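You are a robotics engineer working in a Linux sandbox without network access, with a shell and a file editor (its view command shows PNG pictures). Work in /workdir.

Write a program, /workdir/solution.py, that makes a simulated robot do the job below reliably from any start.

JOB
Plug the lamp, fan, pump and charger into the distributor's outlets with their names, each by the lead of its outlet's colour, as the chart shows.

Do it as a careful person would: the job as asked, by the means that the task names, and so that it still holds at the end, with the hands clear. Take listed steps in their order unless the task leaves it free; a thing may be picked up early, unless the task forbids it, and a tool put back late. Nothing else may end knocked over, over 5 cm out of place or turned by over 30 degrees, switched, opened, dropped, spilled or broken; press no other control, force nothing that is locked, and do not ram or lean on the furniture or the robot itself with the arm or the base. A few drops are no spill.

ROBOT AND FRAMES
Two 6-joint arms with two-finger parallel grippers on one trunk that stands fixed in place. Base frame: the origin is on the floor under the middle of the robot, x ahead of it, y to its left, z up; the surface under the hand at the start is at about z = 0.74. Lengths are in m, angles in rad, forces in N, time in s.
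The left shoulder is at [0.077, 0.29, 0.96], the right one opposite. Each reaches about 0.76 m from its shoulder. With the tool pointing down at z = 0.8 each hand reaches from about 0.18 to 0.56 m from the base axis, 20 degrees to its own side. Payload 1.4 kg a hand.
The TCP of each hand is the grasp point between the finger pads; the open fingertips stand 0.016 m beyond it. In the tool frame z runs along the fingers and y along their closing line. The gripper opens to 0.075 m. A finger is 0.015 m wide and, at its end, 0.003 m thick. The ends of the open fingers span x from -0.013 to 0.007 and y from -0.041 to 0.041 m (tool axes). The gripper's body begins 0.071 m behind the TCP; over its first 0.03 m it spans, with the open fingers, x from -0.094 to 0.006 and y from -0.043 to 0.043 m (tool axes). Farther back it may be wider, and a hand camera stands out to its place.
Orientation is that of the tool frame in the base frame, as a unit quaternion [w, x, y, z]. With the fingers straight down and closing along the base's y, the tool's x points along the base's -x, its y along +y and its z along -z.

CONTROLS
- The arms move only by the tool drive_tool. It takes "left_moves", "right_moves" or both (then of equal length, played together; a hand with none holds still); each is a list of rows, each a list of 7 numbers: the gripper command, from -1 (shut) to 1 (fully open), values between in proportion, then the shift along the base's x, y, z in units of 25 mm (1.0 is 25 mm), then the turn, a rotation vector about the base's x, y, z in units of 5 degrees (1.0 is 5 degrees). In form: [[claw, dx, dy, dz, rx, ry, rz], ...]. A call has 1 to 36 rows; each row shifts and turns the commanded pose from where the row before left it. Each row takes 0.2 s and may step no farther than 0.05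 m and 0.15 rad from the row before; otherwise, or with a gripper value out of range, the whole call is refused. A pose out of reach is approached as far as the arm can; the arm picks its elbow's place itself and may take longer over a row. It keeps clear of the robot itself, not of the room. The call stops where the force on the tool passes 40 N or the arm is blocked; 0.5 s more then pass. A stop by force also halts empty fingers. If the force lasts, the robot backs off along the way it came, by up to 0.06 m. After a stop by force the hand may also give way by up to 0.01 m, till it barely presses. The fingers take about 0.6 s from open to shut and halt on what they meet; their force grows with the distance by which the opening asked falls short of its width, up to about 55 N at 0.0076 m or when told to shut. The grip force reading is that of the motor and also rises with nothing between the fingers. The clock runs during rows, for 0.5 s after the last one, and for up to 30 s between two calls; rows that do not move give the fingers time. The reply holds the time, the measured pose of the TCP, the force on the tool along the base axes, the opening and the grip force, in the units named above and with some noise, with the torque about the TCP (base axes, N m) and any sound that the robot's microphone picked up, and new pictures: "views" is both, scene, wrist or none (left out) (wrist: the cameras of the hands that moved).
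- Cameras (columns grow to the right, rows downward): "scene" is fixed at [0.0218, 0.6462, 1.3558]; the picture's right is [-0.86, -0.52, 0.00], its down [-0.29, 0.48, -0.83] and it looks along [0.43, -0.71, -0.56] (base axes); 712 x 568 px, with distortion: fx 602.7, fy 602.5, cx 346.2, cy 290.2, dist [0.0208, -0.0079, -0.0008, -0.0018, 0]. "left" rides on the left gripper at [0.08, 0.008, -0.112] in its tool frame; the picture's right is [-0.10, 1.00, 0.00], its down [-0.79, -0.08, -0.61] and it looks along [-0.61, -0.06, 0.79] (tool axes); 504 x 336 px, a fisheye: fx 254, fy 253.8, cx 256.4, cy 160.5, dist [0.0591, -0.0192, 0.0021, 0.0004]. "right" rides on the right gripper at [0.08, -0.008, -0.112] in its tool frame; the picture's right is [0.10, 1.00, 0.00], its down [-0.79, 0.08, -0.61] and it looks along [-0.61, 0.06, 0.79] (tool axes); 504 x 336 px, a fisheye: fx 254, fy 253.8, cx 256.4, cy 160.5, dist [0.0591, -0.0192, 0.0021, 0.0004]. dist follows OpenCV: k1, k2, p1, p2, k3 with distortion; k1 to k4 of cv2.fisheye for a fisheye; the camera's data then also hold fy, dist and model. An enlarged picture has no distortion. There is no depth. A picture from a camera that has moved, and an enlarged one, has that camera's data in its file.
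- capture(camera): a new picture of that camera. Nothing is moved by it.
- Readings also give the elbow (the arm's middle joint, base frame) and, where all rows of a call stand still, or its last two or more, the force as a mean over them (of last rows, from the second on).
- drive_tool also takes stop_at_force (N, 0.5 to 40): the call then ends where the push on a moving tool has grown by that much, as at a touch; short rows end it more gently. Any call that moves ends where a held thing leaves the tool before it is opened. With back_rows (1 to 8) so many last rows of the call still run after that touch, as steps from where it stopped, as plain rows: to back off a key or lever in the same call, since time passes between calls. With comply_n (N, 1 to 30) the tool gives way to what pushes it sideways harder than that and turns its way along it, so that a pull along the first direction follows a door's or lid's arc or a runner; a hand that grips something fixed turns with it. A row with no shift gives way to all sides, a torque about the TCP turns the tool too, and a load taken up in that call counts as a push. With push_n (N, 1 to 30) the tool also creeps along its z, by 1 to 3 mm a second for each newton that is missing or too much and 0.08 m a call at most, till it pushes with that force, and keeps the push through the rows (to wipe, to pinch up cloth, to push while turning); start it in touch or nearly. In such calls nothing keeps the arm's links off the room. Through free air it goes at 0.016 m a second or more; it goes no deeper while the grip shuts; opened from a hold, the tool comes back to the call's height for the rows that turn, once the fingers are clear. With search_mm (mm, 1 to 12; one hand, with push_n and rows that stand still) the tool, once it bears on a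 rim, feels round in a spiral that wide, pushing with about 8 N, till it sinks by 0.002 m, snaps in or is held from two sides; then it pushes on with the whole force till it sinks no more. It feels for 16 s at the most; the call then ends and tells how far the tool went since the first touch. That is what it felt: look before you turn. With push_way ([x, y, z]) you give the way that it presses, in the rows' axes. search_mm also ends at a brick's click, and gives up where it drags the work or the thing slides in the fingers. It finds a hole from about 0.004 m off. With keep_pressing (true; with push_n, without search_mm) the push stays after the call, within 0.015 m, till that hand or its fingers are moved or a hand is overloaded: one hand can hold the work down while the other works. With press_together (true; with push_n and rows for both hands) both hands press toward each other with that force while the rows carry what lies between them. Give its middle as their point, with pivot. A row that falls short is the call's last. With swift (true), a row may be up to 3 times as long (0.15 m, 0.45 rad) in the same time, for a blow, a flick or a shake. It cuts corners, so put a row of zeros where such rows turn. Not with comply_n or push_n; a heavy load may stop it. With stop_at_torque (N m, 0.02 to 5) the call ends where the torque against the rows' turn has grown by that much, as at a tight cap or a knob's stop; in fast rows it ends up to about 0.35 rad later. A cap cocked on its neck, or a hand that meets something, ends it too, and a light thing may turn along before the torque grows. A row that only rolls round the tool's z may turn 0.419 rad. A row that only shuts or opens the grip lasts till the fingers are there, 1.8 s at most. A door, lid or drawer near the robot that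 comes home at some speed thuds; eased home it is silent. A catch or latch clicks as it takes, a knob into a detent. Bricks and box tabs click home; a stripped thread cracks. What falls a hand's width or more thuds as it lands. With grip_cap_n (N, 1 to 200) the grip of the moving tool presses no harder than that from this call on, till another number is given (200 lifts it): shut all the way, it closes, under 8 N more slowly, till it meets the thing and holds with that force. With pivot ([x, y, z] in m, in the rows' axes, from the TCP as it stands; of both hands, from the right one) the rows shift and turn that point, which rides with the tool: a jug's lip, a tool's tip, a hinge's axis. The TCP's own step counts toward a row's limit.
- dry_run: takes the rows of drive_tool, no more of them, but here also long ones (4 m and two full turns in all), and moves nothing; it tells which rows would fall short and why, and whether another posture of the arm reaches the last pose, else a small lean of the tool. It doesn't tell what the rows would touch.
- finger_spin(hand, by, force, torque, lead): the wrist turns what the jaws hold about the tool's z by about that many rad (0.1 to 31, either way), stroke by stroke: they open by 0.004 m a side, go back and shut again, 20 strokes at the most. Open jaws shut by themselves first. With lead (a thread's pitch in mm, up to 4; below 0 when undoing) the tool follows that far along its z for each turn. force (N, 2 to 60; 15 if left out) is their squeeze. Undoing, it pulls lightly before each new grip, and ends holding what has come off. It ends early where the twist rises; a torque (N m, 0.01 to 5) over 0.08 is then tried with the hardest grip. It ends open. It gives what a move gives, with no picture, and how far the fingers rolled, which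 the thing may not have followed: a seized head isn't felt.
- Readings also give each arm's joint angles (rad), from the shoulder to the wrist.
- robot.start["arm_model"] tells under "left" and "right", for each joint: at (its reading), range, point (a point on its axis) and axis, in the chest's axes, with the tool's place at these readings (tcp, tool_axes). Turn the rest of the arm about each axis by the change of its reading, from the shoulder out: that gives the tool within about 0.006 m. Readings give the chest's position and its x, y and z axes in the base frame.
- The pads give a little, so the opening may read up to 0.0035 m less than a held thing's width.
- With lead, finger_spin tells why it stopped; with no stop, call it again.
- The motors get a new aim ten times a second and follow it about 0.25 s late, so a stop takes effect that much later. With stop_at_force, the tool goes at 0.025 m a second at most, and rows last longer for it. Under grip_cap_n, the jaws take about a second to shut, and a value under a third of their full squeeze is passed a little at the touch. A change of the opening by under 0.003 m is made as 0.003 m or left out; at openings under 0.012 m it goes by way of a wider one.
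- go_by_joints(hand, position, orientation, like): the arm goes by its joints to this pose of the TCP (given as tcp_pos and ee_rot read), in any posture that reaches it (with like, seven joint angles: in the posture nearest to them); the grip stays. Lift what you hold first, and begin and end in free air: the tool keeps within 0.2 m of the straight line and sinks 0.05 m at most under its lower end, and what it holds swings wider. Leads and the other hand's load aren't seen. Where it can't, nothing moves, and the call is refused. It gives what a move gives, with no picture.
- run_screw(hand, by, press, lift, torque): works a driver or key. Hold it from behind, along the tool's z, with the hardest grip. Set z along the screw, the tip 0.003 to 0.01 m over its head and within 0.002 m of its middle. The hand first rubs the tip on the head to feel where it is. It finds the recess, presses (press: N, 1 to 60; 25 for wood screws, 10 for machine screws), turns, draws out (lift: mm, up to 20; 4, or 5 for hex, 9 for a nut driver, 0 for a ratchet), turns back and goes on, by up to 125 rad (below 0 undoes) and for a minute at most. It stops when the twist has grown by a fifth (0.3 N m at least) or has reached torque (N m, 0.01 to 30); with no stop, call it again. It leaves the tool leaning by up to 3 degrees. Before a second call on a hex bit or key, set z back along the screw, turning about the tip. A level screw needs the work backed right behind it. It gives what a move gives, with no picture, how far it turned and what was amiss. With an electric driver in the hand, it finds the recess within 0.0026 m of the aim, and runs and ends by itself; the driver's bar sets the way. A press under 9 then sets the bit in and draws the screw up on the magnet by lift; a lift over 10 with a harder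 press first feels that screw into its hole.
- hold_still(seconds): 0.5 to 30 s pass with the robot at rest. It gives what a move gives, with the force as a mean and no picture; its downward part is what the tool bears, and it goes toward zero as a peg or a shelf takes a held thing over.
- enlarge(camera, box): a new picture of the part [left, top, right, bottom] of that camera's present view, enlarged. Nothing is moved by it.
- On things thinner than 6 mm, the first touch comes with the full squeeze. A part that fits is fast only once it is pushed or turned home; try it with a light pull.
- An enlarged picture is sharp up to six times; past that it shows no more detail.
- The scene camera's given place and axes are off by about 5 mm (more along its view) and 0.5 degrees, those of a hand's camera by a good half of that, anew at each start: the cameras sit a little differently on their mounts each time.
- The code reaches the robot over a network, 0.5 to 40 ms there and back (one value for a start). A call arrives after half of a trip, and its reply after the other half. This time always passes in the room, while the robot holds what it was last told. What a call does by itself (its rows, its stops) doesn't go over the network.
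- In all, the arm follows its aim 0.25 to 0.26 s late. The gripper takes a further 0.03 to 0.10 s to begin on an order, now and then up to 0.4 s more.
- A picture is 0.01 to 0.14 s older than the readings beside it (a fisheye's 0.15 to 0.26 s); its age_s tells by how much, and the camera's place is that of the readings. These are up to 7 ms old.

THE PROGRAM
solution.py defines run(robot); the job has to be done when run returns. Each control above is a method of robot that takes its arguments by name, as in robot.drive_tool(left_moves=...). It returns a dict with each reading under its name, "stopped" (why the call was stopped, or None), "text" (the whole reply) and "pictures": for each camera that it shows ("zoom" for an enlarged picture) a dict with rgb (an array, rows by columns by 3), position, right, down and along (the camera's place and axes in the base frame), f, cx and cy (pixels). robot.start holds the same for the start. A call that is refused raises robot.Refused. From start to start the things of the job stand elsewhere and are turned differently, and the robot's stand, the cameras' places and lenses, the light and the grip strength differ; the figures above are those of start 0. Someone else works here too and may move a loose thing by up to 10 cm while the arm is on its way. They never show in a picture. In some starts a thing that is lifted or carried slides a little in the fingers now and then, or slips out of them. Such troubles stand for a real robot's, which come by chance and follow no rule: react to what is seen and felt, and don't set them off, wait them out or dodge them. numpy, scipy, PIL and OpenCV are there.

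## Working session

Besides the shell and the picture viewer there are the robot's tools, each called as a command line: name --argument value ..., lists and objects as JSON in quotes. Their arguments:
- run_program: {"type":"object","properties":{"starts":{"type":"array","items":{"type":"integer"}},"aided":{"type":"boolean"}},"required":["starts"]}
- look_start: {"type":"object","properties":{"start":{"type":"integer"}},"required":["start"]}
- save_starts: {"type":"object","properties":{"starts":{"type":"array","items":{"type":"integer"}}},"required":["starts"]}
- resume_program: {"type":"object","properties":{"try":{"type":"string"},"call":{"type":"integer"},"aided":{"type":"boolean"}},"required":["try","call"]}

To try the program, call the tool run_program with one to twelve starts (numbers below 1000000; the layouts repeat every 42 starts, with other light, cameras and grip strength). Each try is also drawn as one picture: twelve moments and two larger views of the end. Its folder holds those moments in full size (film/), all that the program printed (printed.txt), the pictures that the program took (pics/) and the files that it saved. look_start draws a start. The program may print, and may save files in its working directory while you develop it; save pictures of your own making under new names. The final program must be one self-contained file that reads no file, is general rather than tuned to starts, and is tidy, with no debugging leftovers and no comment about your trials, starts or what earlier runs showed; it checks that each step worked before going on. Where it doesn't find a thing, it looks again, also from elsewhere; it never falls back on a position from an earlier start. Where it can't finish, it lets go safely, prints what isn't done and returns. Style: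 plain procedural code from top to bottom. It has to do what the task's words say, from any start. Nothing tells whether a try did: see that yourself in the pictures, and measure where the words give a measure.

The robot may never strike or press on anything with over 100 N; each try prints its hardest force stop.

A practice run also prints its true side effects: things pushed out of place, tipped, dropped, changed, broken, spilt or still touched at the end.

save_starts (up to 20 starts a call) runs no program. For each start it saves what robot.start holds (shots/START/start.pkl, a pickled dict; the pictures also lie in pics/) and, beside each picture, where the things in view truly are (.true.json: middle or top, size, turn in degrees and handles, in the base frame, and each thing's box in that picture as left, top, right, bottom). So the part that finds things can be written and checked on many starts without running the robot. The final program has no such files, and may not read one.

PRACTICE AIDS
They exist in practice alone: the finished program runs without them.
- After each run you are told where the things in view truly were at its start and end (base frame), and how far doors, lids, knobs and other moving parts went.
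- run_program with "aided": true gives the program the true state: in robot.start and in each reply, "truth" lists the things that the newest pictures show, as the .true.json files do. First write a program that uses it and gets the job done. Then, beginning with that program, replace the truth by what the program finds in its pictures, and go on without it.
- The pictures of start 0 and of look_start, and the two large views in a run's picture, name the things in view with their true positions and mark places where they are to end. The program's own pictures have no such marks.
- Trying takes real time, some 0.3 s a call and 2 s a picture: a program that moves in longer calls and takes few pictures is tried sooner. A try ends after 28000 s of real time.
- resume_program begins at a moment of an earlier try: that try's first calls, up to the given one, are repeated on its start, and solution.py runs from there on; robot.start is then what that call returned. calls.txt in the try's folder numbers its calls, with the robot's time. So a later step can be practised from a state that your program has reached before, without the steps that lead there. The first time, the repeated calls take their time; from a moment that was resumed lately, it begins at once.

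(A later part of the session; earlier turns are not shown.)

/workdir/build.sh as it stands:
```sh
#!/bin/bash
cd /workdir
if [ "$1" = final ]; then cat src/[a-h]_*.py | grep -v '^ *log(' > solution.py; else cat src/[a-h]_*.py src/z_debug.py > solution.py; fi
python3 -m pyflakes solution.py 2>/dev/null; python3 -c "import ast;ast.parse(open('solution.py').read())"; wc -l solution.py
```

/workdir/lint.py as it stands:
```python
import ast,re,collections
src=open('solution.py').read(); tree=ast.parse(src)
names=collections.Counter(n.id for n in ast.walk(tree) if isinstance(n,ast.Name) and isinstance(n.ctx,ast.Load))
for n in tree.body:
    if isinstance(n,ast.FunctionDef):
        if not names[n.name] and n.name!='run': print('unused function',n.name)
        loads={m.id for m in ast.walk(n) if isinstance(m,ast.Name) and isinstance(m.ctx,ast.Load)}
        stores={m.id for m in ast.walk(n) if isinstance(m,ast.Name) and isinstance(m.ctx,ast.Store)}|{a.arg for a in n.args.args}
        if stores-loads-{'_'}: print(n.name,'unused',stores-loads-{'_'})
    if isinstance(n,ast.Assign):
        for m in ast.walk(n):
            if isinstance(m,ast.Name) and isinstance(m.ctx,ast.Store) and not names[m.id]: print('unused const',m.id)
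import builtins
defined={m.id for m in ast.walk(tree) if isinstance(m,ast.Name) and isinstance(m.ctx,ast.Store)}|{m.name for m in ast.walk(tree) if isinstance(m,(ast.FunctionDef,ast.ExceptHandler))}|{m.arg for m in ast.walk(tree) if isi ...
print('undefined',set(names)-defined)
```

View /workdir/runs/037_start90/film.png

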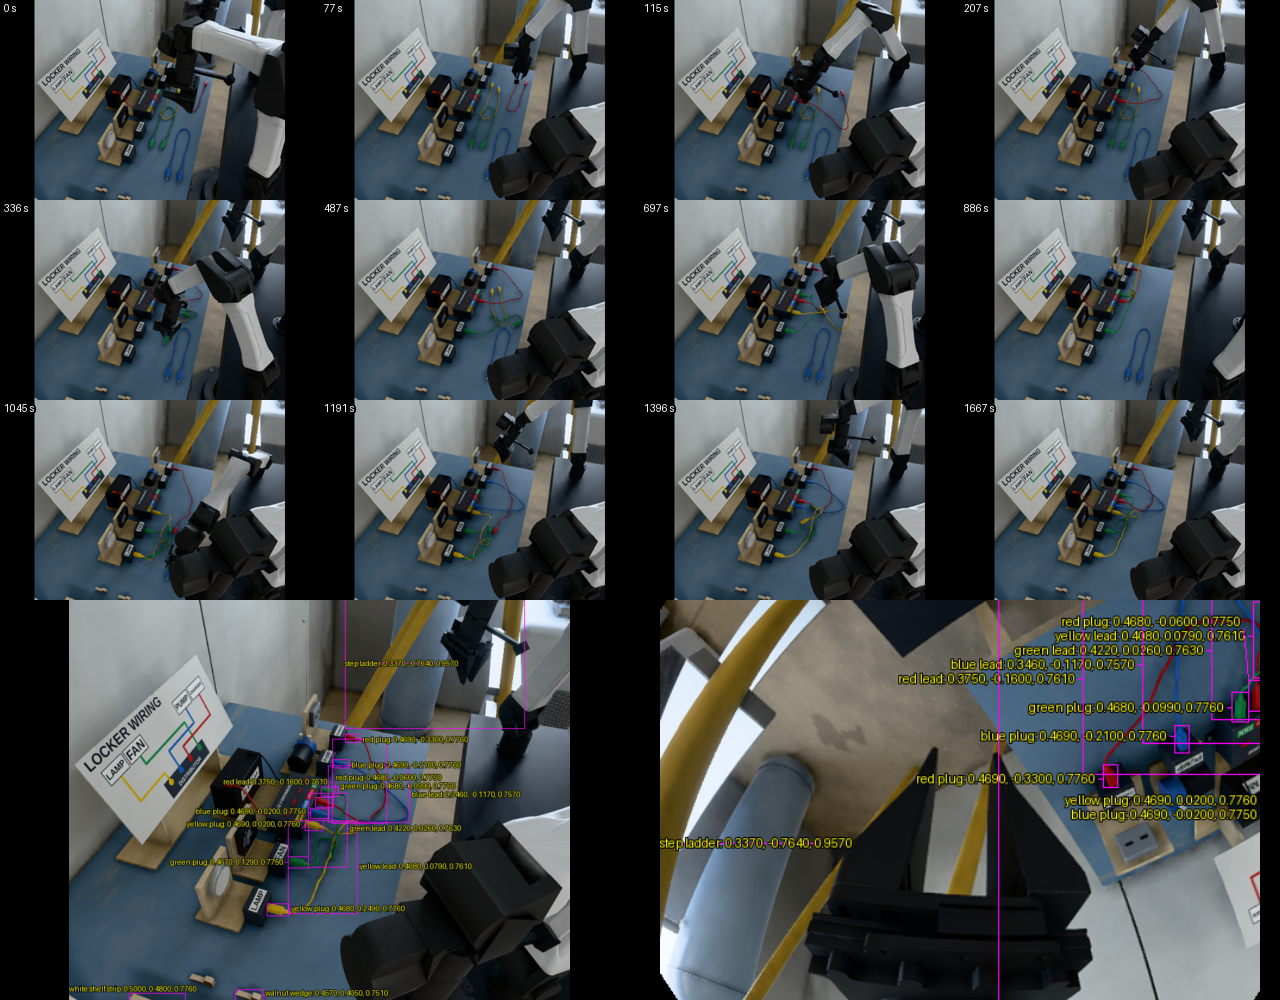

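```bash
cd /workdir && for r in $(grep -l "press 31" runs/0{27,28,34,35,37}*/log.txt); do echo == $r; grep -v "score\|locate\|near" $r | grep -B5 -A3 "press 31" | cut -c1-135 | grep -v "press [25]->[25] "; done | head -90; echo; grep -h "press 24.*snap True" runs/03[457]*/log.txt | awk '{print int($5)}' | sort -n | uniq -c | tr '\n' ' '
```

```text
== runs/034_start87/log.txt
 585.9    press 9->9 depth 8.0 off [ 0.4 -0.5  0.4  7.9  0.9 -0.9] F [-9.7, 1.4, -1.6] snap False
 588.4    press 24.0->4.0 depth 10.0 off [ 0.5 -0.4 -0.2  9.9  0.5 -0.8] F [-2.6, -1.4, 0.7] snap False
 591.8    press 28.0->4.0 depth 10.0 off [ 0.6 -0.  -0.1 10.   0.5 -0.7] F [-3.8, 0.4, -0.8] snap False
 595.7    press 31.0->4.0 depth 10.0 off [ 0.4  0.1 -0.2 10.   0.6 -0.6] F [-3.8, 0.5, -1.0] snap False
 596.8    press 2->0 depth 8.3 off [ 0.4  0.3 -0.3  8.4  0.4 -0.7] F [0.4, -0.7, -0.1] snap False
 598.8    SETTLE failed 1 [-55.    3.6   4.4]
 601.0    spot (-110.0,60.0,7.0 h45.8 p0.0)
--
 913.5    press 9->9 depth 7.6 off [-0.5 -0.5 -0.5  7.5 -3.1  1.4] F [-8.0, -0.3, -2.6] snap False
 916.1    press 24.0->4.0 depth 9.7 off [-0.3 -0.5 -0.4  9.6 -1.5  0.6] F [-3.8, -0.9, -1.6] snap False
 919.4    press 28.0->4.0 depth 10.1 off [-0.6 -0.1 -0.3 10.1 -1.9  1.1] F [-5.5, -0.2, 1.4] snap False
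 922.0    STOP right: stopped in row 11 (right hand): the arm was blocked; the commanded pose is now the measured one
 922.0    press 31.0->4.0 depth 2.7 off [-0.7  2.5 -0.1  3.  -5.4  0.3] F [-2.0, 0.9, 0.2] snap False
 923.7    press 10->6 depth 4.6 off [-2.9 -0.9 -1.3  4.3 -7.6 -5.9] F [-8.0, -1.1, 2.3] snap False
 924.9    press 2->0 depth 2.4 off [-2.6 -0.7 -1.1  2.2 -5.3 -7.2] F [-3.2, 0.7, 1.3] snap False
 927.7    held (-71.7,-18.9,38.4 h-0.2 p2.3) share 0.76 change [-0.1 -1.   0.   1.   0.1 -0.7] TRUE [0.412, -0.059, 0.778] yaw -90.0 ti
--
1120.4    press 9->9 depth 7.7 off [-0.5 -0.8 -0.6  7.5 -3.3  1.2] F [-7.8, -0.9, -1.0] snap False
1122.9    press 24.0->4.0 depth 9.8 off [-0.2 -0.3 -0.6  9.6 -1.5  0.5] F [-2.4, -0.6, -1.4] snap False
1126.2    press 28.0->4.0 depth 10.1 off [-0.6 -0.1 -0.4 10.  -1.7  0.5] F [-4.5, -0.1, 1.8] snap False
1130.2    press 31.0->4.0 depth 10.4 off [-0.8  0.1 -0.4 10.3 -1.6  0.9] F [-2.8, 0.8, 0.2] snap False
1131.3    press 2->0 depth 8.7 off [-0.6  0.4  0.   8.7 -0.3  0.2] F [-0.9, 0.1, 1.8] snap False
1133.2    held (-76.5,-21.1,35.1 h-0.5 p-0.0) share 0.74 change [-0.   0.2 -0.2 -0.2 -0.4  0.4] TRUE [0.408, -0.061, 0.774] yaw -90.0 t
1133.2    ACROSS [0.   0.   0.47 0.25 0.01]
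--
1264.6    press 9->9 depth 9.1 off [-0.9 -0.5 -0.2  9.  -4.   1. ] F [-7.4, -1.2, -0.3] snap False
1267.2    press 24.0->4.0 depth 10.4 off [-0.8 -0.  -0.1 10.4 -2.6  0.8] F [-3.0, 0.8, 1.1] snap False
1270.5    press 28.0->4.0 depth 10.6 off [-1.1  0.3  0.1 10.6 -2.9  0.5] F [-3.7, -0.3, 0.5] snap False
1273.0    STOP right: stopped in row 11 (right hand): the arm was blocked; the commanded pose is now the measured one
1273.0    press 31.0->4.0 depth 5.3 off [-0.   2.3  0.5  5.5 -2.8  0.6] F [-3.0, 0.5, 1.2] snap False
1274.6    press 10->6 depth 9.0 off [-1.  -1.2 -0.1  8.8 -4.   0.2] F [-6.9, 0.9, 1.6] snap False
1275.7    press 2->0 depth 7.0 off [-1.1 -0.5  0.3  6.9 -2.6 -0.9] F [-3.1, 0.8, 1.9] snap False
1278.6    held (-76.8,-22.7,34.8 h-0.6 p0.7) share 0.83 change [-0.1  0.3  0.2 -0.5  0.3  0.3] TRUE [0.408, -0.063, 0.774] yaw -91.0 ti
1292.8    press 9->9 depth 8.5 off [-0.7 -0.2 -0.9  8.3 -3.2  1.5] F [-7.7, -0.2, -0.9] snap False
1295.4    press 24.0->4.0 depth 9.0 off [-0.9  0.7 -0.5  9.  -1.8  0.6] F [-4.3, 0.8, 2.0] snap False
1298.7    press 28.0->4.0 depth 9.4 off [-0.7  0.7 -0.5  9.4 -1.9  0.8] F [-4.8, -0.5, -0.9] snap False
1302.6    press 31.0->4.0 depth 10.2 off [-1.1  1.  -0.6 10.2 -1.5  0.8] F [-5.8, 0.6, 4.1] snap True
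1303.8    press 2->0 depth 8.8 off [-0.8  0.7 -0.1  8.8 -0.4 -0.3] F [-2.1, -1.0, 3.1] snap False
1307.5    socket -0.02 (-18.6,-19.9,36.1 h-0.3 p-0.8) share 0.79 fill 1.00 TRUE [0.465, -0.06, 0.777] yaw -90.0 tilt 89
1307.5    REPRESS
== runs/035_start88/log.txt
 395.9    press 9->9 depth 6.6 off [ 0.9  0.3  0.7  6.7  4.8 -4.2] F [-8.5, 0.3, -1.3] snap False
 398.4    press 24.0->4.0 depth 4.4 off [ 0.6  0.6  0.2  4.5  3.  -4.7] F [-3.7, -0.1, 0.7] snap False
 401.8    press 28.0->4.0 depth 4.3 off [ 0.7  0.5  0.3  4.4  3.2 -4.9] F [-4.6, -0.4, 1.0] snap False
 405.7    press 31.0->4.0 depth 4.3 off [ 0.5  0.6  0.3  4.4  3.2 -5.1] F [-5.2, 3.8, -1.0] snap False
 406.9    press 2->0 depth 1.8 off [ 0.4  0.7 -0.3  2.   2.2 -5.9] F [-0.8, 0.5, -0.6] snap False
 408.6    held (-77.9,-169.2,34.4 h-0.4 p-0.8) share 0.89 change [ 0.2  0.5 -0.1 -0.9  0.5  0.8] TRUE [0.407, -0.16, 0.774] yaw -89.0 t
== runs/037_start45/log.txt
 131.3    press 9->9 depth 1.8 off [ 0.2 -0.4  0.6  1.7  0.6  0.9] F [-9.8, 0.4, 2.7] snap False
 133.8    press 24.0->4.0 depth 1.2 off [0.4 0.2 0.1 1.3 0.3 0.9] F [-5.1, 2.3, 1.8] snap False
 137.2    press 28.0->4.0 depth 1.5 off [ 0.1 -0.   0.1  1.5  0.4  1. ] F [-4.4, 1.7, 1.4] snap False
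 141.1    press 31.0->4.0 depth 2.0 off [-0.1 -0.1  0.1  2.   0.6  1. ] F [-5.1, 1.0, 2.1] snap False
 142.2    press 2->0 depth 0.2 off [-0.1  0.3 -0.1  0.3  0.3  1.2] F [-0.3, 0.1, 1.4] snap False
 143.9    held (-74.4,-60.4,27.8 h-0.4 p0.2) share 0.57 change [ 0.2  0.5 -0.3  0.4 -0.7 -1.1] TRUE [0.416, -0.102, 0.764] yaw -88.0 ti
== runs/037_start63/log.txt
 925.6    press 9->9 depth 7.9 off [ 0.  -0.7 -0.5  7.7 -0.6  0.2] F [-7.2, -1.4, -0.8] snap False
 928.1    press 24.0->4.0 depth 10.0 off [-0.4 -0.1 -0.1 10.  -0.6  0.2] F [-3.0, -0.8, -1.4] snap False
 931.4    press 28.0->4.0 depth 10.0 off [-0.8  0.3 -0.1 10.1 -0.7  0.4] F [-5.3, -0.8, 0.3] snap False
 935.4    press 31.0->4.0 depth 9.9 off [-0.   0.6  0.2 10.1 -1.   0.5] F [-4.9, 0.7, -0.4] snap False
 936.5    press 2->0 depth 8.3 off [-0.2  0.6  0.3  8.5 -0.7  0.1] F [-2.4, -1.1, 0.0] snap False
 938.4    SETTLE failed 1 [-55.9  -1.9   4.2]
 939.7    STOP right: stopped in row 3 (right hand): the force on the tool passed its limit at 40 N (the readings are from after the st
== runs/037_start75/log.txt
 291.9    press 9->9 depth -2.1 off [-0.1 -0.4 -0.1 -2.2  0.6  1.3] F [-10.9, 1.6, 3.0] snap False
 294.4    press 24.0->4.0 depth -1.9 off [ 0.3 -0.3 -0.6 -2.   0.6  1.2] F [-6.5, 0.9, 2.9] snap False
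 297.7    press 28.0->4.0 depth -1.8 off [ 0.  -0.4 -0.7 -1.9  0.7  1. ] F [-7.1, 0.1, 4.4] snap False
 301.7    press 31.0->4.0 depth -1.5 off [ 0.3 -0.3 -0.6 -1.6  0.3  1.3] F [-6.5, 1.1, 3.5] snap False
 302.8    press 2->0 depth -2.9 off [ 0.4  0.3 -0.7 -2.8  0.3  1.3] F [-2.0, 0.5, 2.6] snap False
 305.4    held (-76.9,-55.6,34.4 h1.1 p-0.1) share 0.61 change [ 1.4  0.6  0.5 -0.6  0.   0.4] TRUE [0.418, -0.046, 0.769] yaw -88.0 ti

      2 8       7 9      16 10      68 11     104 12      71 13      31 14       7 15       2 16 
```

```bash
cd /workdir && ./build.sh final && python3 lint.py; grep -n "log(\|truth\|pickle\|open(\|imwrite\|#" solution.py | grep -v "^.*# ------" | cut -c1-140; cp solution.py final_v11.py
```

```text
1813 solution.py
undefined set()
18:RIGHT_END, LEFT_END = -0.385, 0.505  # of the part of the table where leads can lie
21:OUTLET_LABEL, DEVICE_LABEL = (0.0142, 0.0372, 0.0143), (0.0184, 0.0503, 0.0187)  # x, width, depth
23:STAND = np.array([0.162, 0.432, 0.89])  # how far the robot's stand reaches along the base's axes
25:STIFFNESS = np.array([88, 88, 88, 11, 11, 11])  # of the joints, N m per rad
27:GRIP_DEPTH = 0.006  # of the fingertips, below a plug's axis
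28:USUAL = {"twist": 0.0, "lean": 0.45, "roll": 0.0, "along": -0.008}  # a style of grasp, against the plug's axes
30:STAND_OFF, SHORT_STAND_OFF = -0.08, -0.05  # where a held plug is looked at, clear of the ring of its own colour
143:    r, b = np.log(red / green), np.log(blue / green)
```

run_program --starts '[100,101,102,103,104,105,107,108,109,111,113,114]'

```text
start 100: the program ran to its end; ended at 861 s after 449 calls; force stops 0; side effects: none; picture: runs/038_start100/film.png
truly, at the start (base frame, m): yellow lead middle [0.437, -0.24, 0.743]; yellow plug middle [0.397, -0.367, 0.747], turned 172.0 degrees; yellow plug middle [0.441, -0.373, 0.747], turned 172.0 degrees; green lead middle [0.443, 0.091, 0.743]; green plug middle [0.394, 0.215, 0.747], turned 12.0 degrees; green plug middle [0.438, 0.224, 0.747], turned 12.0 degrees; blue lead middle [0.393, 0.219, 0.743]; blue plug middle [0.413, 0.351, 0.747], turned -19.0 degrees; blue plug middle [0.456, 0.336, 0.747], turned -19.0 degrees; red lead middle [0.307, -0.175, 0.743]; red plug middle [0.287, -0.307, 0.747], turned -179.0 degrees; red plug middle [0.332, -0.306, 0.747], turned -179.0 degrees
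truly, at the end (base frame, m): yellow lead middle [0.351, 0.132, 0.759]; yellow plug middle [0.469, 0.02, 0.776], turned -90.0 degrees; yellow plug middle [0.469, 0.25, 0.776], turned -90.0 degrees; green lead middle [0.403, 0.004, 0.763]; green plug middle [0.469, 0.13, 0.776], turned 90.0 degrees; green plug middle [0.469, -0.1, 0.776], turned -91.0 degrees; blue lead middle [0.375, -0.099, 0.767]; blue plug middle [0.469, -0.02, 0.776], turned 90.0 degrees; blue plug middle [0.469, -0.21, 0.776], turned -91.0 degrees; red lead middle [0.358, -0.193, 0.758]; red plug middle [0.469, -0.33, 0.776], turned -90.0 degrees; red plug middle [0.469, -0.06, 0.776], turned -90.0 degrees; oak guard rail middle [0.345, 0.57, 0.744], turned -90.0 degrees; walnut wedge middle [0.457, 0.405, 0.751], turned 0.0 degrees; step ladder middle [0.337, -0.764, 0.957], turned -90.0 degrees; white shelf strip middle [0.5, 0.48, 0.776], turned 0.0 degrees

start 101: the program ran to its end; ended at 735 s after 415 calls; force stops 0; side effects: none; picture: runs/038_start101/film.png
truly, at the start (base frame, m): yellow lead middle [0.446, -0.16, 0.743]; yellow plug middle [0.428, -0.267, 0.747], turned 147.0 degrees; yellow plug middle [0.466, -0.292, 0.747], turned 147.0 degrees; green lead middle [0.413, 0.032, 0.743]; green plug middle [0.384, 0.162, 0.747], turned 3.0 degrees; green plug middle [0.429, 0.164, 0.747], turned 3.0 degrees; blue lead middle [0.3, -0.01, 0.746]; blue plug middle [0.295, 0.123, 0.747], turned -14.0 degrees; blue plug middle [0.344, 0.116, 0.747], turned -5.0 degrees; red lead middle [0.298, -0.056, 0.743]; red plug middle [0.282, -0.193, 0.747], turned -175.0 degrees; red plug middle [0.33, -0.179, 0.747], turned 175.0 degrees
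truly, at the end (base frame, m): yellow lead middle [0.363, 0.114, 0.769]; yellow plug middle [0.469, 0.02, 0.776], turned -90.0 degrees; yellow plug middle [0.469, 0.25, 0.775], turned 90.0 degrees; green lead middle [0.38, 0.014, 0.77]; green plug middle [0.469, 0.13, 0.776], turned -90.0 degrees; green plug middle [0.469, -0.1, 0.776], turned -90.0 degrees; blue lead middle [0.347, -0.115, 0.756]; blue plug middle [0.469, -0.02, 0.776], turned -90.0 degrees; blue plug middle [0.469, -0.21, 0.776], turned -91.0 degrees; red lead middle [0.36, -0.195, 0.755]; red plug middle [0.469, -0.33, 0.776], turned -90.0 degrees; red plug middle [0.469, -0.06, 0.776], turned -90.0 degrees; oak guard rail middle [0.345, 0.57, 0.744], turned -90.0 degrees; walnut wedge middle [0.457, 0.405, 0.751], turned 0.0 degrees; white shelf strip middle [0.5, 0.48, 0.776], turned 0.0 degrees; step ladder middle [0.337, -0.764, 0.957], turned -90.0 degrees

start 102: the program ran to its end; ended at 748 s after 408 calls; force stops 0; side effects: none; picture: runs/038_start102/film.png
truly, at the start (base frame, m): yellow lead middle [0.423, -0.092, 0.743]; yellow plug middle [0.409, -0.224, 0.747], turned -176.0 degrees; yellow plug middle [0.454, -0.221, 0.747], turned -176.0 degrees; green lead middle [0.41, 0.109, 0.743]; green plug middle [0.409, 0.242, 0.747], turned -9.0 degrees; green plug middle [0.454, 0.235, 0.747], turned -9.0 degrees; blue lead middle [0.378, 0.245, 0.743]; blue plug middle [0.349, 0.366, 0.747], turned 18.0 degrees; blue plug middle [0.392, 0.38, 0.747], turned 18.0 degrees; red lead middle [0.349, -0.116, 0.743]; red plug middle [0.317, -0.246, 0.747], turned 176.0 degrees; red plug middle [0.362, -0.249, 0.747], turned 176.0 degrees; walnut wedge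 middle [0.457, 0.455, 0.751], turned 0.0 degrees
truly, at the end (base frame, m): yellow lead middle [0.352, 0.179, 0.763]; yellow plug middle [0.469, 0.07, 0.776], turned -90.0 degrees; yellow plug middle [0.469, 0.3, 0.776], turned -90.0 degrees; green lead middle [0.375, 0.058, 0.764]; green plug middle [0.468, 0.18, 0.777], turned -90.0 degrees; green plug middle [0.469, -0.05, 0.776], turned -90.0 degrees; blue lead middle [0.348, -0.054, 0.758]; blue plug middle [0.469, 0.03, 0.776], turned -90.0 degrees; blue plug middle [0.468, -0.16, 0.776], turned -90.0 degrees; red lead middle [0.362, -0.148, 0.761]; red plug middle [0.468, -0.28, 0.777], turned -90.0 degrees; red plug middle [0.469, -0.01, 0.776], turned -89.0 degrees; step ladder middle [0.337, -0.714, 0.957], turned -90.0 degrees; walnut wedge middle [0.457, 0.455, 0.751], turned 0.0 degrees; oak guard rail middle [0.345, 0.62, 0.744], turned -90.0 degrees; white shelf strip middle [0.5, 0.53, 0.776], turned 0.0 degrees

start 103: the program ran to its end; ended at 770 s after 420 calls; force stops 0; side effects: none; picture: runs/038_start103/film.png
truly, at the start (base frame, m): yellow lead middle [0.437, -0.119, 0.743]; yellow plug middle [0.399, -0.247, 0.747], turned 173.0 degrees; yellow plug middle [0.444, -0.252, 0.747], turned 173.0 degrees; green lead middle [0.436, 0.204, 0.743]; green plug middle [0.397, 0.331, 0.747], turned 7.0 degrees; green plug middle [0.441, 0.337, 0.747], turned 7.0 degrees; blue lead middle [0.263, 0.094, 0.742]; blue plug middle [0.312, 0.217, 0.747], turned -32.0 degrees; blue plug middle [0.351, 0.193, 0.747], turned -32.0 degrees; red lead middle [0.366, -0.218, 0.743]; red plug middle [0.383, -0.321, 0.747], turned 163.0 degrees; red plug middle [0.426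, -0.334, 0.747], turned 163.0 degrees
truly, at the end (base frame, m): yellow lead middle [0.375, 0.184, 0.757]; yellow plug middle [0.469, 0.3, 0.777], turned -90.0 degrees; yellow plug middle [0.469, 0.07, 0.776], turned -90.0 degrees; green lead middle [0.405, 0.073, 0.767]; green plug middle [0.469, 0.18, 0.776], turned 90.0 degrees; green plug middle [0.469, -0.05, 0.776], turned -90.0 degrees; blue lead middle [0.347, -0.065, 0.756]; blue plug middle [0.469, 0.03, 0.776], turned -90.0 degrees; blue plug middle [0.469, -0.16, 0.776], turned -90.0 degrees; red lead middle [0.37, -0.158, 0.761]; red plug middle [0.469, -0.28, 0.776], turned -90.0 degrees; red plug middle [0.469, -0.01, 0.776], turned -90.0 degrees; step ladder middle [0.337, -0.714, 0.957], turned -90.0 degrees; walnut wedge middle [0.457, 0.455, 0.751], turned 0.0 degrees; oak guard rail middle [0.345, 0.62, 0.744], turned -90.0 degrees; white shelf strip middle [0.5, 0.53, 0.776], turned 0.0 degrees

start 104: the program ran to its end; ended at 762 s after 443 calls; force stops 0; side effects: none; picture: runs/038_start104/film.png
truly, at the start (base frame, m): yellow lead middle [0.44, -0.149, 0.743]; yellow plug middle [0.408, -0.275, 0.747], turned 170.0 degrees; yellow plug middle [0.452, -0.283, 0.747], turned 170.0 degrees; green lead middle [0.455, 0.168, 0.743]; green plug middle [0.403, 0.279, 0.747], turned 32.0 degrees; green plug middle [0.441, 0.303, 0.747], turned 32.0 degrees; blue lead middle [0.25, 0.072, 0.74]; blue plug middle [0.312, 0.189, 0.747], turned -38.0 degrees; blue plug middle [0.348, 0.162, 0.747], turned -38.0 degrees; red lead middle [0.277, -0.195, 0.743]; red plug middle [0.317, -0.322, 0.747], turned -153.0 degrees; red plug middle [0.357, -0.301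, 0.747], turned -153.0 degrees; walnut wedge middle [0.457, 0.455, 0.751], turned 0.0 degrees
truly, at the end (base frame, m): yellow lead middle [0.354, 0.166, 0.759]; yellow plug middle [0.469, 0.07, 0.776], turned -90.0 degrees; yellow plug middle [0.469, 0.3, 0.775], turned -89.0 degrees; green lead middle [0.376, 0.058, 0.77]; green plug middle [0.469, -0.05, 0.776], turned -90.0 degrees; green plug middle [0.469, 0.18, 0.776], turned -90.0 degrees; blue lead middle [0.347, -0.065, 0.755]; blue plug middle [0.469, 0.03, 0.776], turned -90.0 degrees; blue plug middle [0.469, -0.16, 0.776], turned -90.0 degrees; red lead middle [0.359, -0.144, 0.759]; red plug middle [0.468, -0.28, 0.777], turned -90.0 degrees; red plug middle [0.469, -0.01, 0.776], turned -90.0 degrees; step ladder middle [0.337, -0.714, 0.957], turned -90.0 degrees; walnut wedge middle [0.457, 0.455, 0.751], turned 0.0 degrees; oak guard rail middle [0.345, 0.62, 0.744], turned -90.0 degrees; white shelf strip middle [0.5, 0.53, 0.776], turned 0.0 degrees

start 105: the program ran to its end; ended at 1176 s after 565 calls; force stops 1, the hardest at 40 N; side effects: none; picture: runs/038_start105/film.png
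truly, at the start (base frame, m): yellow lead middle [0.41, -0.06, 0.743]; yellow plug middle [0.456, -0.185, 0.747], turned -150.0 degrees; yellow plug middle [0.495, -0.162, 0.747], turned -150.0 degrees; green lead middle [0.659, 0.366, 0.771]; green plug middle [0.55, 0.377, 0.747], turned 10.0 degrees; green plug middle [0.594, 0.385, 0.747], turned 10.0 degrees; blue lead middle [0.342, 0.119, 0.743]; blue plug middle [0.353, 0.252, 0.747], turned -14.0 degrees; blue plug middle [0.396, 0.24, 0.747], turned -14.0 degrees; red lead middle [0.45, -0.129, 0.747]; red plug middle [0.359, -0.223, 0.747], turned 147.0 degrees; red plug middle [0.397, -0.248, 0.747], turned 147.0 degrees; walnut wedge middle [0.507, 0.455, 0.751], turned 0.0 degrees
truly, at the end (base frame, m): yellow lead middle [0.401, 0.182, 0.759]; yellow plug middle [0.519, 0.07, 0.776], turned -90.0 degrees; yellow plug middle [0.519, 0.3, 0.776], turned -90.0 degrees; green lead middle [0.487, 0.062, 0.763]; green plug middle [0.519, 0.18, 0.776], turned 90.0 degrees; green plug middle [0.519, -0.05, 0.776], turned -113.0 degrees; blue lead middle [0.396, -0.066, 0.758]; blue plug middle [0.518, 0.029, 0.777], turned -89.0 degrees; blue plug middle [0.519, -0.16, 0.776], turned -91.0 degrees; red lead middle [0.414, -0.13, 0.77]; red plug middle [0.519, -0.28, 0.776], turned 90.0 degrees; red plug middle [0.519, -0.01, 0.776], turned -89.0 degrees; step ladder middle [0.387, -0.714, 0.957], turned -90.0 degrees; oak guard rail middle [0.395, 0.62, 0.744], turned -90.0 degrees; walnut wedge middle [0.507, 0.455, 0.751], turned 0.0 degrees; white shelf strip middle [0.55, 0.53, 0.776], turned 0.0 degrees

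start 107: the program ran to its end; ended at 735 s after 406 calls; force stops 0; side effects: none; picture: runs/038_start107/film.png
truly, at the start (base frame, m): yellow lead middle [0.424, -0.074, 0.743]; yellow plug middle [0.41, -0.207, 0.747], turned -176.0 degrees; yellow plug middle [0.455, -0.204, 0.747], turned -176.0 degrees; green lead middle [0.45, 0.181, 0.743]; green plug middle [0.409, 0.307, 0.747], turned 8.0 degrees; green plug middle [0.454, 0.313, 0.747], turned 8.0 degrees; blue lead middle [0.294, 0.1, 0.743]; blue plug middle [0.278, 0.232, 0.747], turned -3.0 degrees; blue plug middle [0.323, 0.23, 0.747], turned -3.0 degrees; red lead middle [0.277, -0.183, 0.743]; red plug middle [0.305, -0.313, 0.747], turned -158.0 degrees; red plug middle [0.347, -0.296, 0.747], turned -158.0 degrees
truly, at the end (base frame, m): yellow lead middle [0.351, 0.18, 0.759]; yellow plug middle [0.469, 0.07, 0.776], turned -90.0 degrees; yellow plug middle [0.469, 0.3, 0.776], turned -90.0 degrees; green lead middle [0.382, 0.068, 0.773]; green plug middle [0.469, 0.18, 0.776], turned 90.0 degrees; green plug middle [0.469, -0.05, 0.776], turned -90.0 degrees; blue lead middle [0.347, -0.063, 0.758]; blue plug middle [0.469, 0.03, 0.776], turned -90.0 degrees; blue plug middle [0.468, -0.16, 0.777], turned -91.0 degrees; red lead middle [0.359, -0.144, 0.756]; red plug middle [0.468, -0.28, 0.776], turned -90.0 degrees; red plug middle [0.469, -0.01, 0.776], turned -90.0 degrees; step ladder middle [0.337, -0.714, 0.957], turned -90.0 degrees; walnut wedge middle [0.457, 0.455, 0.751], turned 0.0 degrees; oak guard rail middle [0.345, 0.62, 0.744], turned -90.0 degrees; white shelf strip middle [0.5, 0.53, 0.776], turned 0.0 degrees

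start 108: the program ran to its end; ended at 787 s after 435 calls; force stops 0; side effects: none; picture: runs/038_start108/film.png
truly, at the start (base frame, m): yellow lead middle [0.451, -0.074, 0.743]; yellow plug middle [0.435, -0.206, 0.747], turned -177.0 degrees; yellow plug middle [0.48, -0.204, 0.747], turned -177.0 degrees; green lead middle [0.478, 0.165, 0.743]; green plug middle [0.455, 0.296, 0.747], turned 0.0 degrees; green plug middle [0.5, 0.296, 0.747], turned 0.0 degrees; blue lead middle [0.369, 0.114, 0.743]; blue plug middle [0.349, 0.246, 0.747], turned -1.0 degrees; blue plug middle [0.394, 0.245, 0.747], turned -1.0 degrees; red lead middle [0.395, -0.169, 0.743]; red plug middle [0.388, -0.298, 0.747], turned 179.0 degrees; red plug middle [0.433, -0.299, 0.747], turned 179.0 degrees
truly, at the end (base frame, m): yellow lead middle [0.402, 0.174, 0.759]; yellow plug middle [0.519, 0.07, 0.776], turned -90.0 degrees; yellow plug middle [0.519, 0.3, 0.777], turned -89.0 degrees; green lead middle [0.428, 0.059, 0.768]; green plug middle [0.519, 0.18, 0.776], turned 90.0 degrees; green plug middle [0.519, -0.05, 0.776], turned -90.0 degrees; blue lead middle [0.397, -0.063, 0.757]; blue plug middle [0.519, 0.03, 0.776], turned -90.0 degrees; blue plug middle [0.519, -0.16, 0.776], turned -90.0 degrees; red lead middle [0.409, -0.149, 0.757]; red plug middle [0.518, -0.28, 0.777], turned -91.0 degrees; red plug middle [0.519, -0.01, 0.776], turned -90.0 degrees; step ladder middle [0.387, -0.714, 0.957], turned -90.0 degrees; oak guard rail middle [0.395, 0.62, 0.744], turned -90.0 degrees; walnut wedge middle [0.507, 0.455, 0.751], turned 0.0 degrees; white shelf strip middle [0.55, 0.53, 0.776], turned 0.0 degrees

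start 109: the program ran to its end; ended at 769 s after 417 calls; force stops 0; side effects: none; picture: runs/038_start109/film.png
truly, at the start (base frame, m): yellow lead middle [0.443, -0.138, 0.744]; yellow plug middle [0.417, -0.262, 0.747], turned 173.0 degrees; yellow plug middle [0.462, -0.268, 0.747], turned 173.0 degrees; green lead middle [0.418, 0.035, 0.743]; green plug middle [0.4, 0.166, 0.747], turned -2.0 degrees; green plug middle [0.445, 0.165, 0.747], turned -2.0 degrees; blue lead middle [0.399, 0.266, 0.743]; blue plug middle [0.379, 0.374, 0.747], turned 31.0 degrees; blue plug middle [0.417, 0.397, 0.747], turned 31.0 degrees; red lead middle [0.386, -0.177, 0.743]; red plug middle [0.298, -0.277, 0.747], turned 148.0 degrees; red plug middle [0.336, -0.3, 0.747], turned 148.0 degrees; walnut wedge middle [0.457, 0.455, 0.751], turned 0.0 degrees
truly, at the end (base frame, m): yellow lead middle [0.353, 0.169, 0.759]; yellow plug middle [0.469, 0.07, 0.776], turned -90.0 degrees; yellow plug middle [0.469, 0.3, 0.776], turned -90.0 degrees; green lead middle [0.366, 0.066, 0.756]; green plug middle [0.469, 0.18, 0.776], turned -90.0 degrees; green plug middle [0.469, -0.05, 0.776], turned -90.0 degrees; blue lead middle [0.353, -0.044, 0.755]; blue plug middle [0.469, 0.03, 0.776], turned -90.0 degrees; blue plug middle [0.469, -0.16, 0.776], turned -91.0 degrees; red lead middle [0.392, -0.148, 0.768]; red plug middle [0.469, -0.28, 0.776], turned -90.0 degrees; red plug middle [0.469, -0.01, 0.776], turned -90.0 degrees; step ladder middle [0.337, -0.714, 0.957], turned -90.0 degrees; walnut wedge middle [0.457, 0.455, 0.751], turned 0.0 degrees; oak guard rail middle [0.345, 0.62, 0.744], turned -90.0 degrees; white shelf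 strip middle [0.5, 0.53, 0.776], turned 0.0 degrees

start 111: the program ran to its end; ended at 801 s after 435 calls; force stops 0; side effects: none; picture: runs/038_start111/film.png
truly, at the start (base frame, m): yellow lead middle [0.481, -0.091, 0.744]; yellow plug middle [0.45, -0.22, 0.747], turned -177.0 degrees; yellow plug middle [0.499, -0.224, 0.747], turned 176.0 degrees; green lead middle [0.391, 0.029, 0.743]; green plug middle [0.428, 0.156, 0.747], turned -26.0 degrees; green plug middle [0.468, 0.137, 0.747], turned -26.0 degrees; blue lead middle [0.366, 0.216, 0.743]; blue plug middle [0.362, 0.349, 0.747], turned -8.0 degrees; blue plug middle [0.406, 0.343, 0.747], turned -8.0 degrees; red lead middle [0.445, -0.201, 0.743]; red plug middle [0.372, -0.308, 0.747], turned 162.0 degrees; red plug middle [0.412, -0.332, 0.747], turned 153.0 degrees; walnut wedge middle [0.507, 0.455, 0.751], turned 0.0 degrees
truly, at the end (base frame, m): yellow lead middle [0.402, 0.177, 0.764]; yellow plug middle [0.519, 0.07, 0.776], turned -90.0 degrees; yellow plug middle [0.519, 0.3, 0.776], turned -158.0 degrees; green lead middle [0.403, 0.063, 0.754]; green plug middle [0.519, 0.18, 0.776], turned -90.0 degrees; green plug middle [0.519, -0.05, 0.776], turned -90.0 degrees; blue lead middle [0.397, -0.062, 0.757]; blue plug middle [0.519, 0.03, 0.776], turned -90.0 degrees; blue plug middle [0.519, -0.16, 0.776], turned -91.0 degrees; red lead middle [0.443, -0.15, 0.768]; red plug middle [0.519, -0.28, 0.776], turned -90.0 degrees; red plug middle [0.519, -0.01, 0.776], turned -90.0 degrees; step ladder middle [0.387, -0.714, 0.957], turned -90.0 degrees; oak guard rail middle [0.395, 0.62, 0.744], turned -90.0 degrees; walnut wedge middle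 [0.507, 0.455, 0.751], turned 0.0 degrees; white shelf strip middle [0.55, 0.53, 0.776], turned 0.0 degrees

start 113: the program ran to its end; ended at 879 s after 449 calls; force stops 0; side effects: none; picture: runs/038_start113/film.png
truly, at the start (base frame, m): yellow lead middle [0.345, -0.222, 0.743]; yellow plug middle [0.408, -0.339, 0.747], turned -142.0 degrees; yellow plug middle [0.443, -0.311, 0.747], turned -142.0 degrees; green lead middle [0.429, 0.18, 0.743]; green plug middle [0.387, 0.306, 0.747], turned 9.0 degrees; green plug middle [0.431, 0.312, 0.747], turned 9.0 degrees; blue lead middle [0.349, 0.025, 0.743]; blue plug middle [0.313, 0.153, 0.747], turned 6.0 degrees; blue plug middle [0.358, 0.157, 0.747], turned 6.0 degrees; red lead middle [0.251, -0.09, 0.741]; red plug middle [0.288, -0.218, 0.747], turned -154.0 degrees; red plug middle [0.328, -0.197, 0.747], turned -154.0 degrees; walnut wedge middle [0.457, 0.455, 0.751], turned 0.0 degrees
truly, at the end (base frame, m): yellow lead middle [0.351, 0.181, 0.758]; yellow plug middle [0.468, 0.07, 0.775], turned -90.0 degrees; yellow plug middle [0.469, 0.3, 0.775], turned -91.0 degrees; green lead middle [0.391, 0.059, 0.765]; green plug middle [0.469, 0.18, 0.776], turned 90.0 degrees; green plug middle [0.469, -0.05, 0.776], turned -90.0 degrees; blue lead middle [0.354, -0.067, 0.755]; blue plug middle [0.469, 0.03, 0.776], turned -90.0 degrees; blue plug middle [0.469, -0.16, 0.776], turned -91.0 degrees; red lead middle [0.36, -0.148, 0.766]; red plug middle [0.469, -0.28, 0.776], turned 65.0 degrees; red plug middle [0.469, -0.01, 0.776], turned -152.0 degrees; step ladder middle [0.337, -0.714, 0.957], turned -90.0 degrees; walnut wedge middle [0.457, 0.455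, 0.751], turned 0.0 degrees; oak guard rail middle [0.345, 0.62, 0.744], turned -90.0 degrees; white shelf strip middle [0.5, 0.53, 0.776], turned 0.0 degrees

start 114: the program ran to its end; ended at 782 s after 434 calls; force stops 0; side effects: none; picture: runs/038_start114/film.png
truly, at the start (base frame, m): yellow lead middle [0.456, -0.159, 0.743]; yellow plug middle [0.405, -0.266, 0.747], turned 142.0 degrees; yellow plug middle [0.441, -0.293, 0.747], turned 142.0 degrees; green lead middle [0.419, 0.123, 0.743]; green plug middle [0.378, 0.25, 0.747], turned 8.0 degrees; green plug middle [0.422, 0.256, 0.747], turned 8.0 degrees; blue lead middle [0.335, 0.225, 0.743]; blue plug middle [0.349, 0.356, 0.747], turned -12.0 degrees; blue plug middle [0.393, 0.346, 0.747], turned -12.0 degrees; red lead middle [0.263, -0.117, 0.742]; red plug middle [0.289, -0.248, 0.747], turned -159.0 degrees; red plug middle [0.331, -0.232, 0.747], turned -159.0 degrees
truly, at the end (base frame, m): yellow lead middle [0.355, 0.143, 0.756]; yellow plug middle [0.469, 0.25, 0.776], turned 90.0 degrees; yellow plug middle [0.468, 0.02, 0.776], turned -90.0 degrees; green lead middle [0.398, 0.007, 0.765]; green plug middle [0.469, 0.13, 0.777], turned 90.0 degrees; green plug middle [0.469, -0.1, 0.776], turned -90.0 degrees; blue lead middle [0.374, -0.107, 0.77]; blue plug middle [0.468, -0.02, 0.775], turned 90.0 degrees; blue plug middle [0.468, -0.21, 0.776], turned -91.0 degrees; red lead middle [0.359, -0.194, 0.757]; red plug middle [0.468, -0.33, 0.776], turned -91.0 degrees; red plug middle [0.469, -0.06, 0.776], turned -90.0 degrees; oak guard rail middle [0.345, 0.57, 0.744], turned -90.0 degrees; walnut wedge middle [0.457, 0.405, 0.751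], turned 0.0 degrees; step ladder middle [0.337, -0.764, 0.957], turned -90.0 degrees; white shelf strip middle [0.5, 0.48, 0.776], turned 0.0 degrees
```

```bash
cd /workdir && cmp solution.py final_v11.py && echo same && wc -l solution.py && python -c "import ast;ast.parse(open('solution.py').read());print('ok')" && grep -nE "open\(|truth|pickle|imwrite|\.save\(" solution.py; ls runs | tail -14; for d in runs/038_*; do echo "== $d"; cat $d/printed.txt; tail -1 $d/calls.txt | cut -c1-150; done
```

```text
same
1813 solution.py
ok
037_start98
037_start99
038_start100
038_start101
038_start102
038_start103
038_start104
038_start105
038_start107
038_start108
038_start109
038_start111
038_start113
038_start114
== runs/038_start100
449 861.4 s drive_tool
== runs/038_start101
415 735.4 s drive_tool
== runs/038_start102
408 748.3 s drive_tool
== runs/038_start103
420 769.7 s drive_tool
== runs/038_start104
443 761.6 s drive_tool
== runs/038_start105
565 1175.8 s drive_tool
== runs/038_start107
406 734.6 s drive_tool
== runs/038_start108
435 787.3 s drive_tool
== runs/038_start109
417 768.5 s drive_tool
== runs/038_start111
435 801.3 s drive_tool
== runs/038_start113
449 879.4 s drive_tool
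== runs/038_start114
434 781.6 s drive_tool
```

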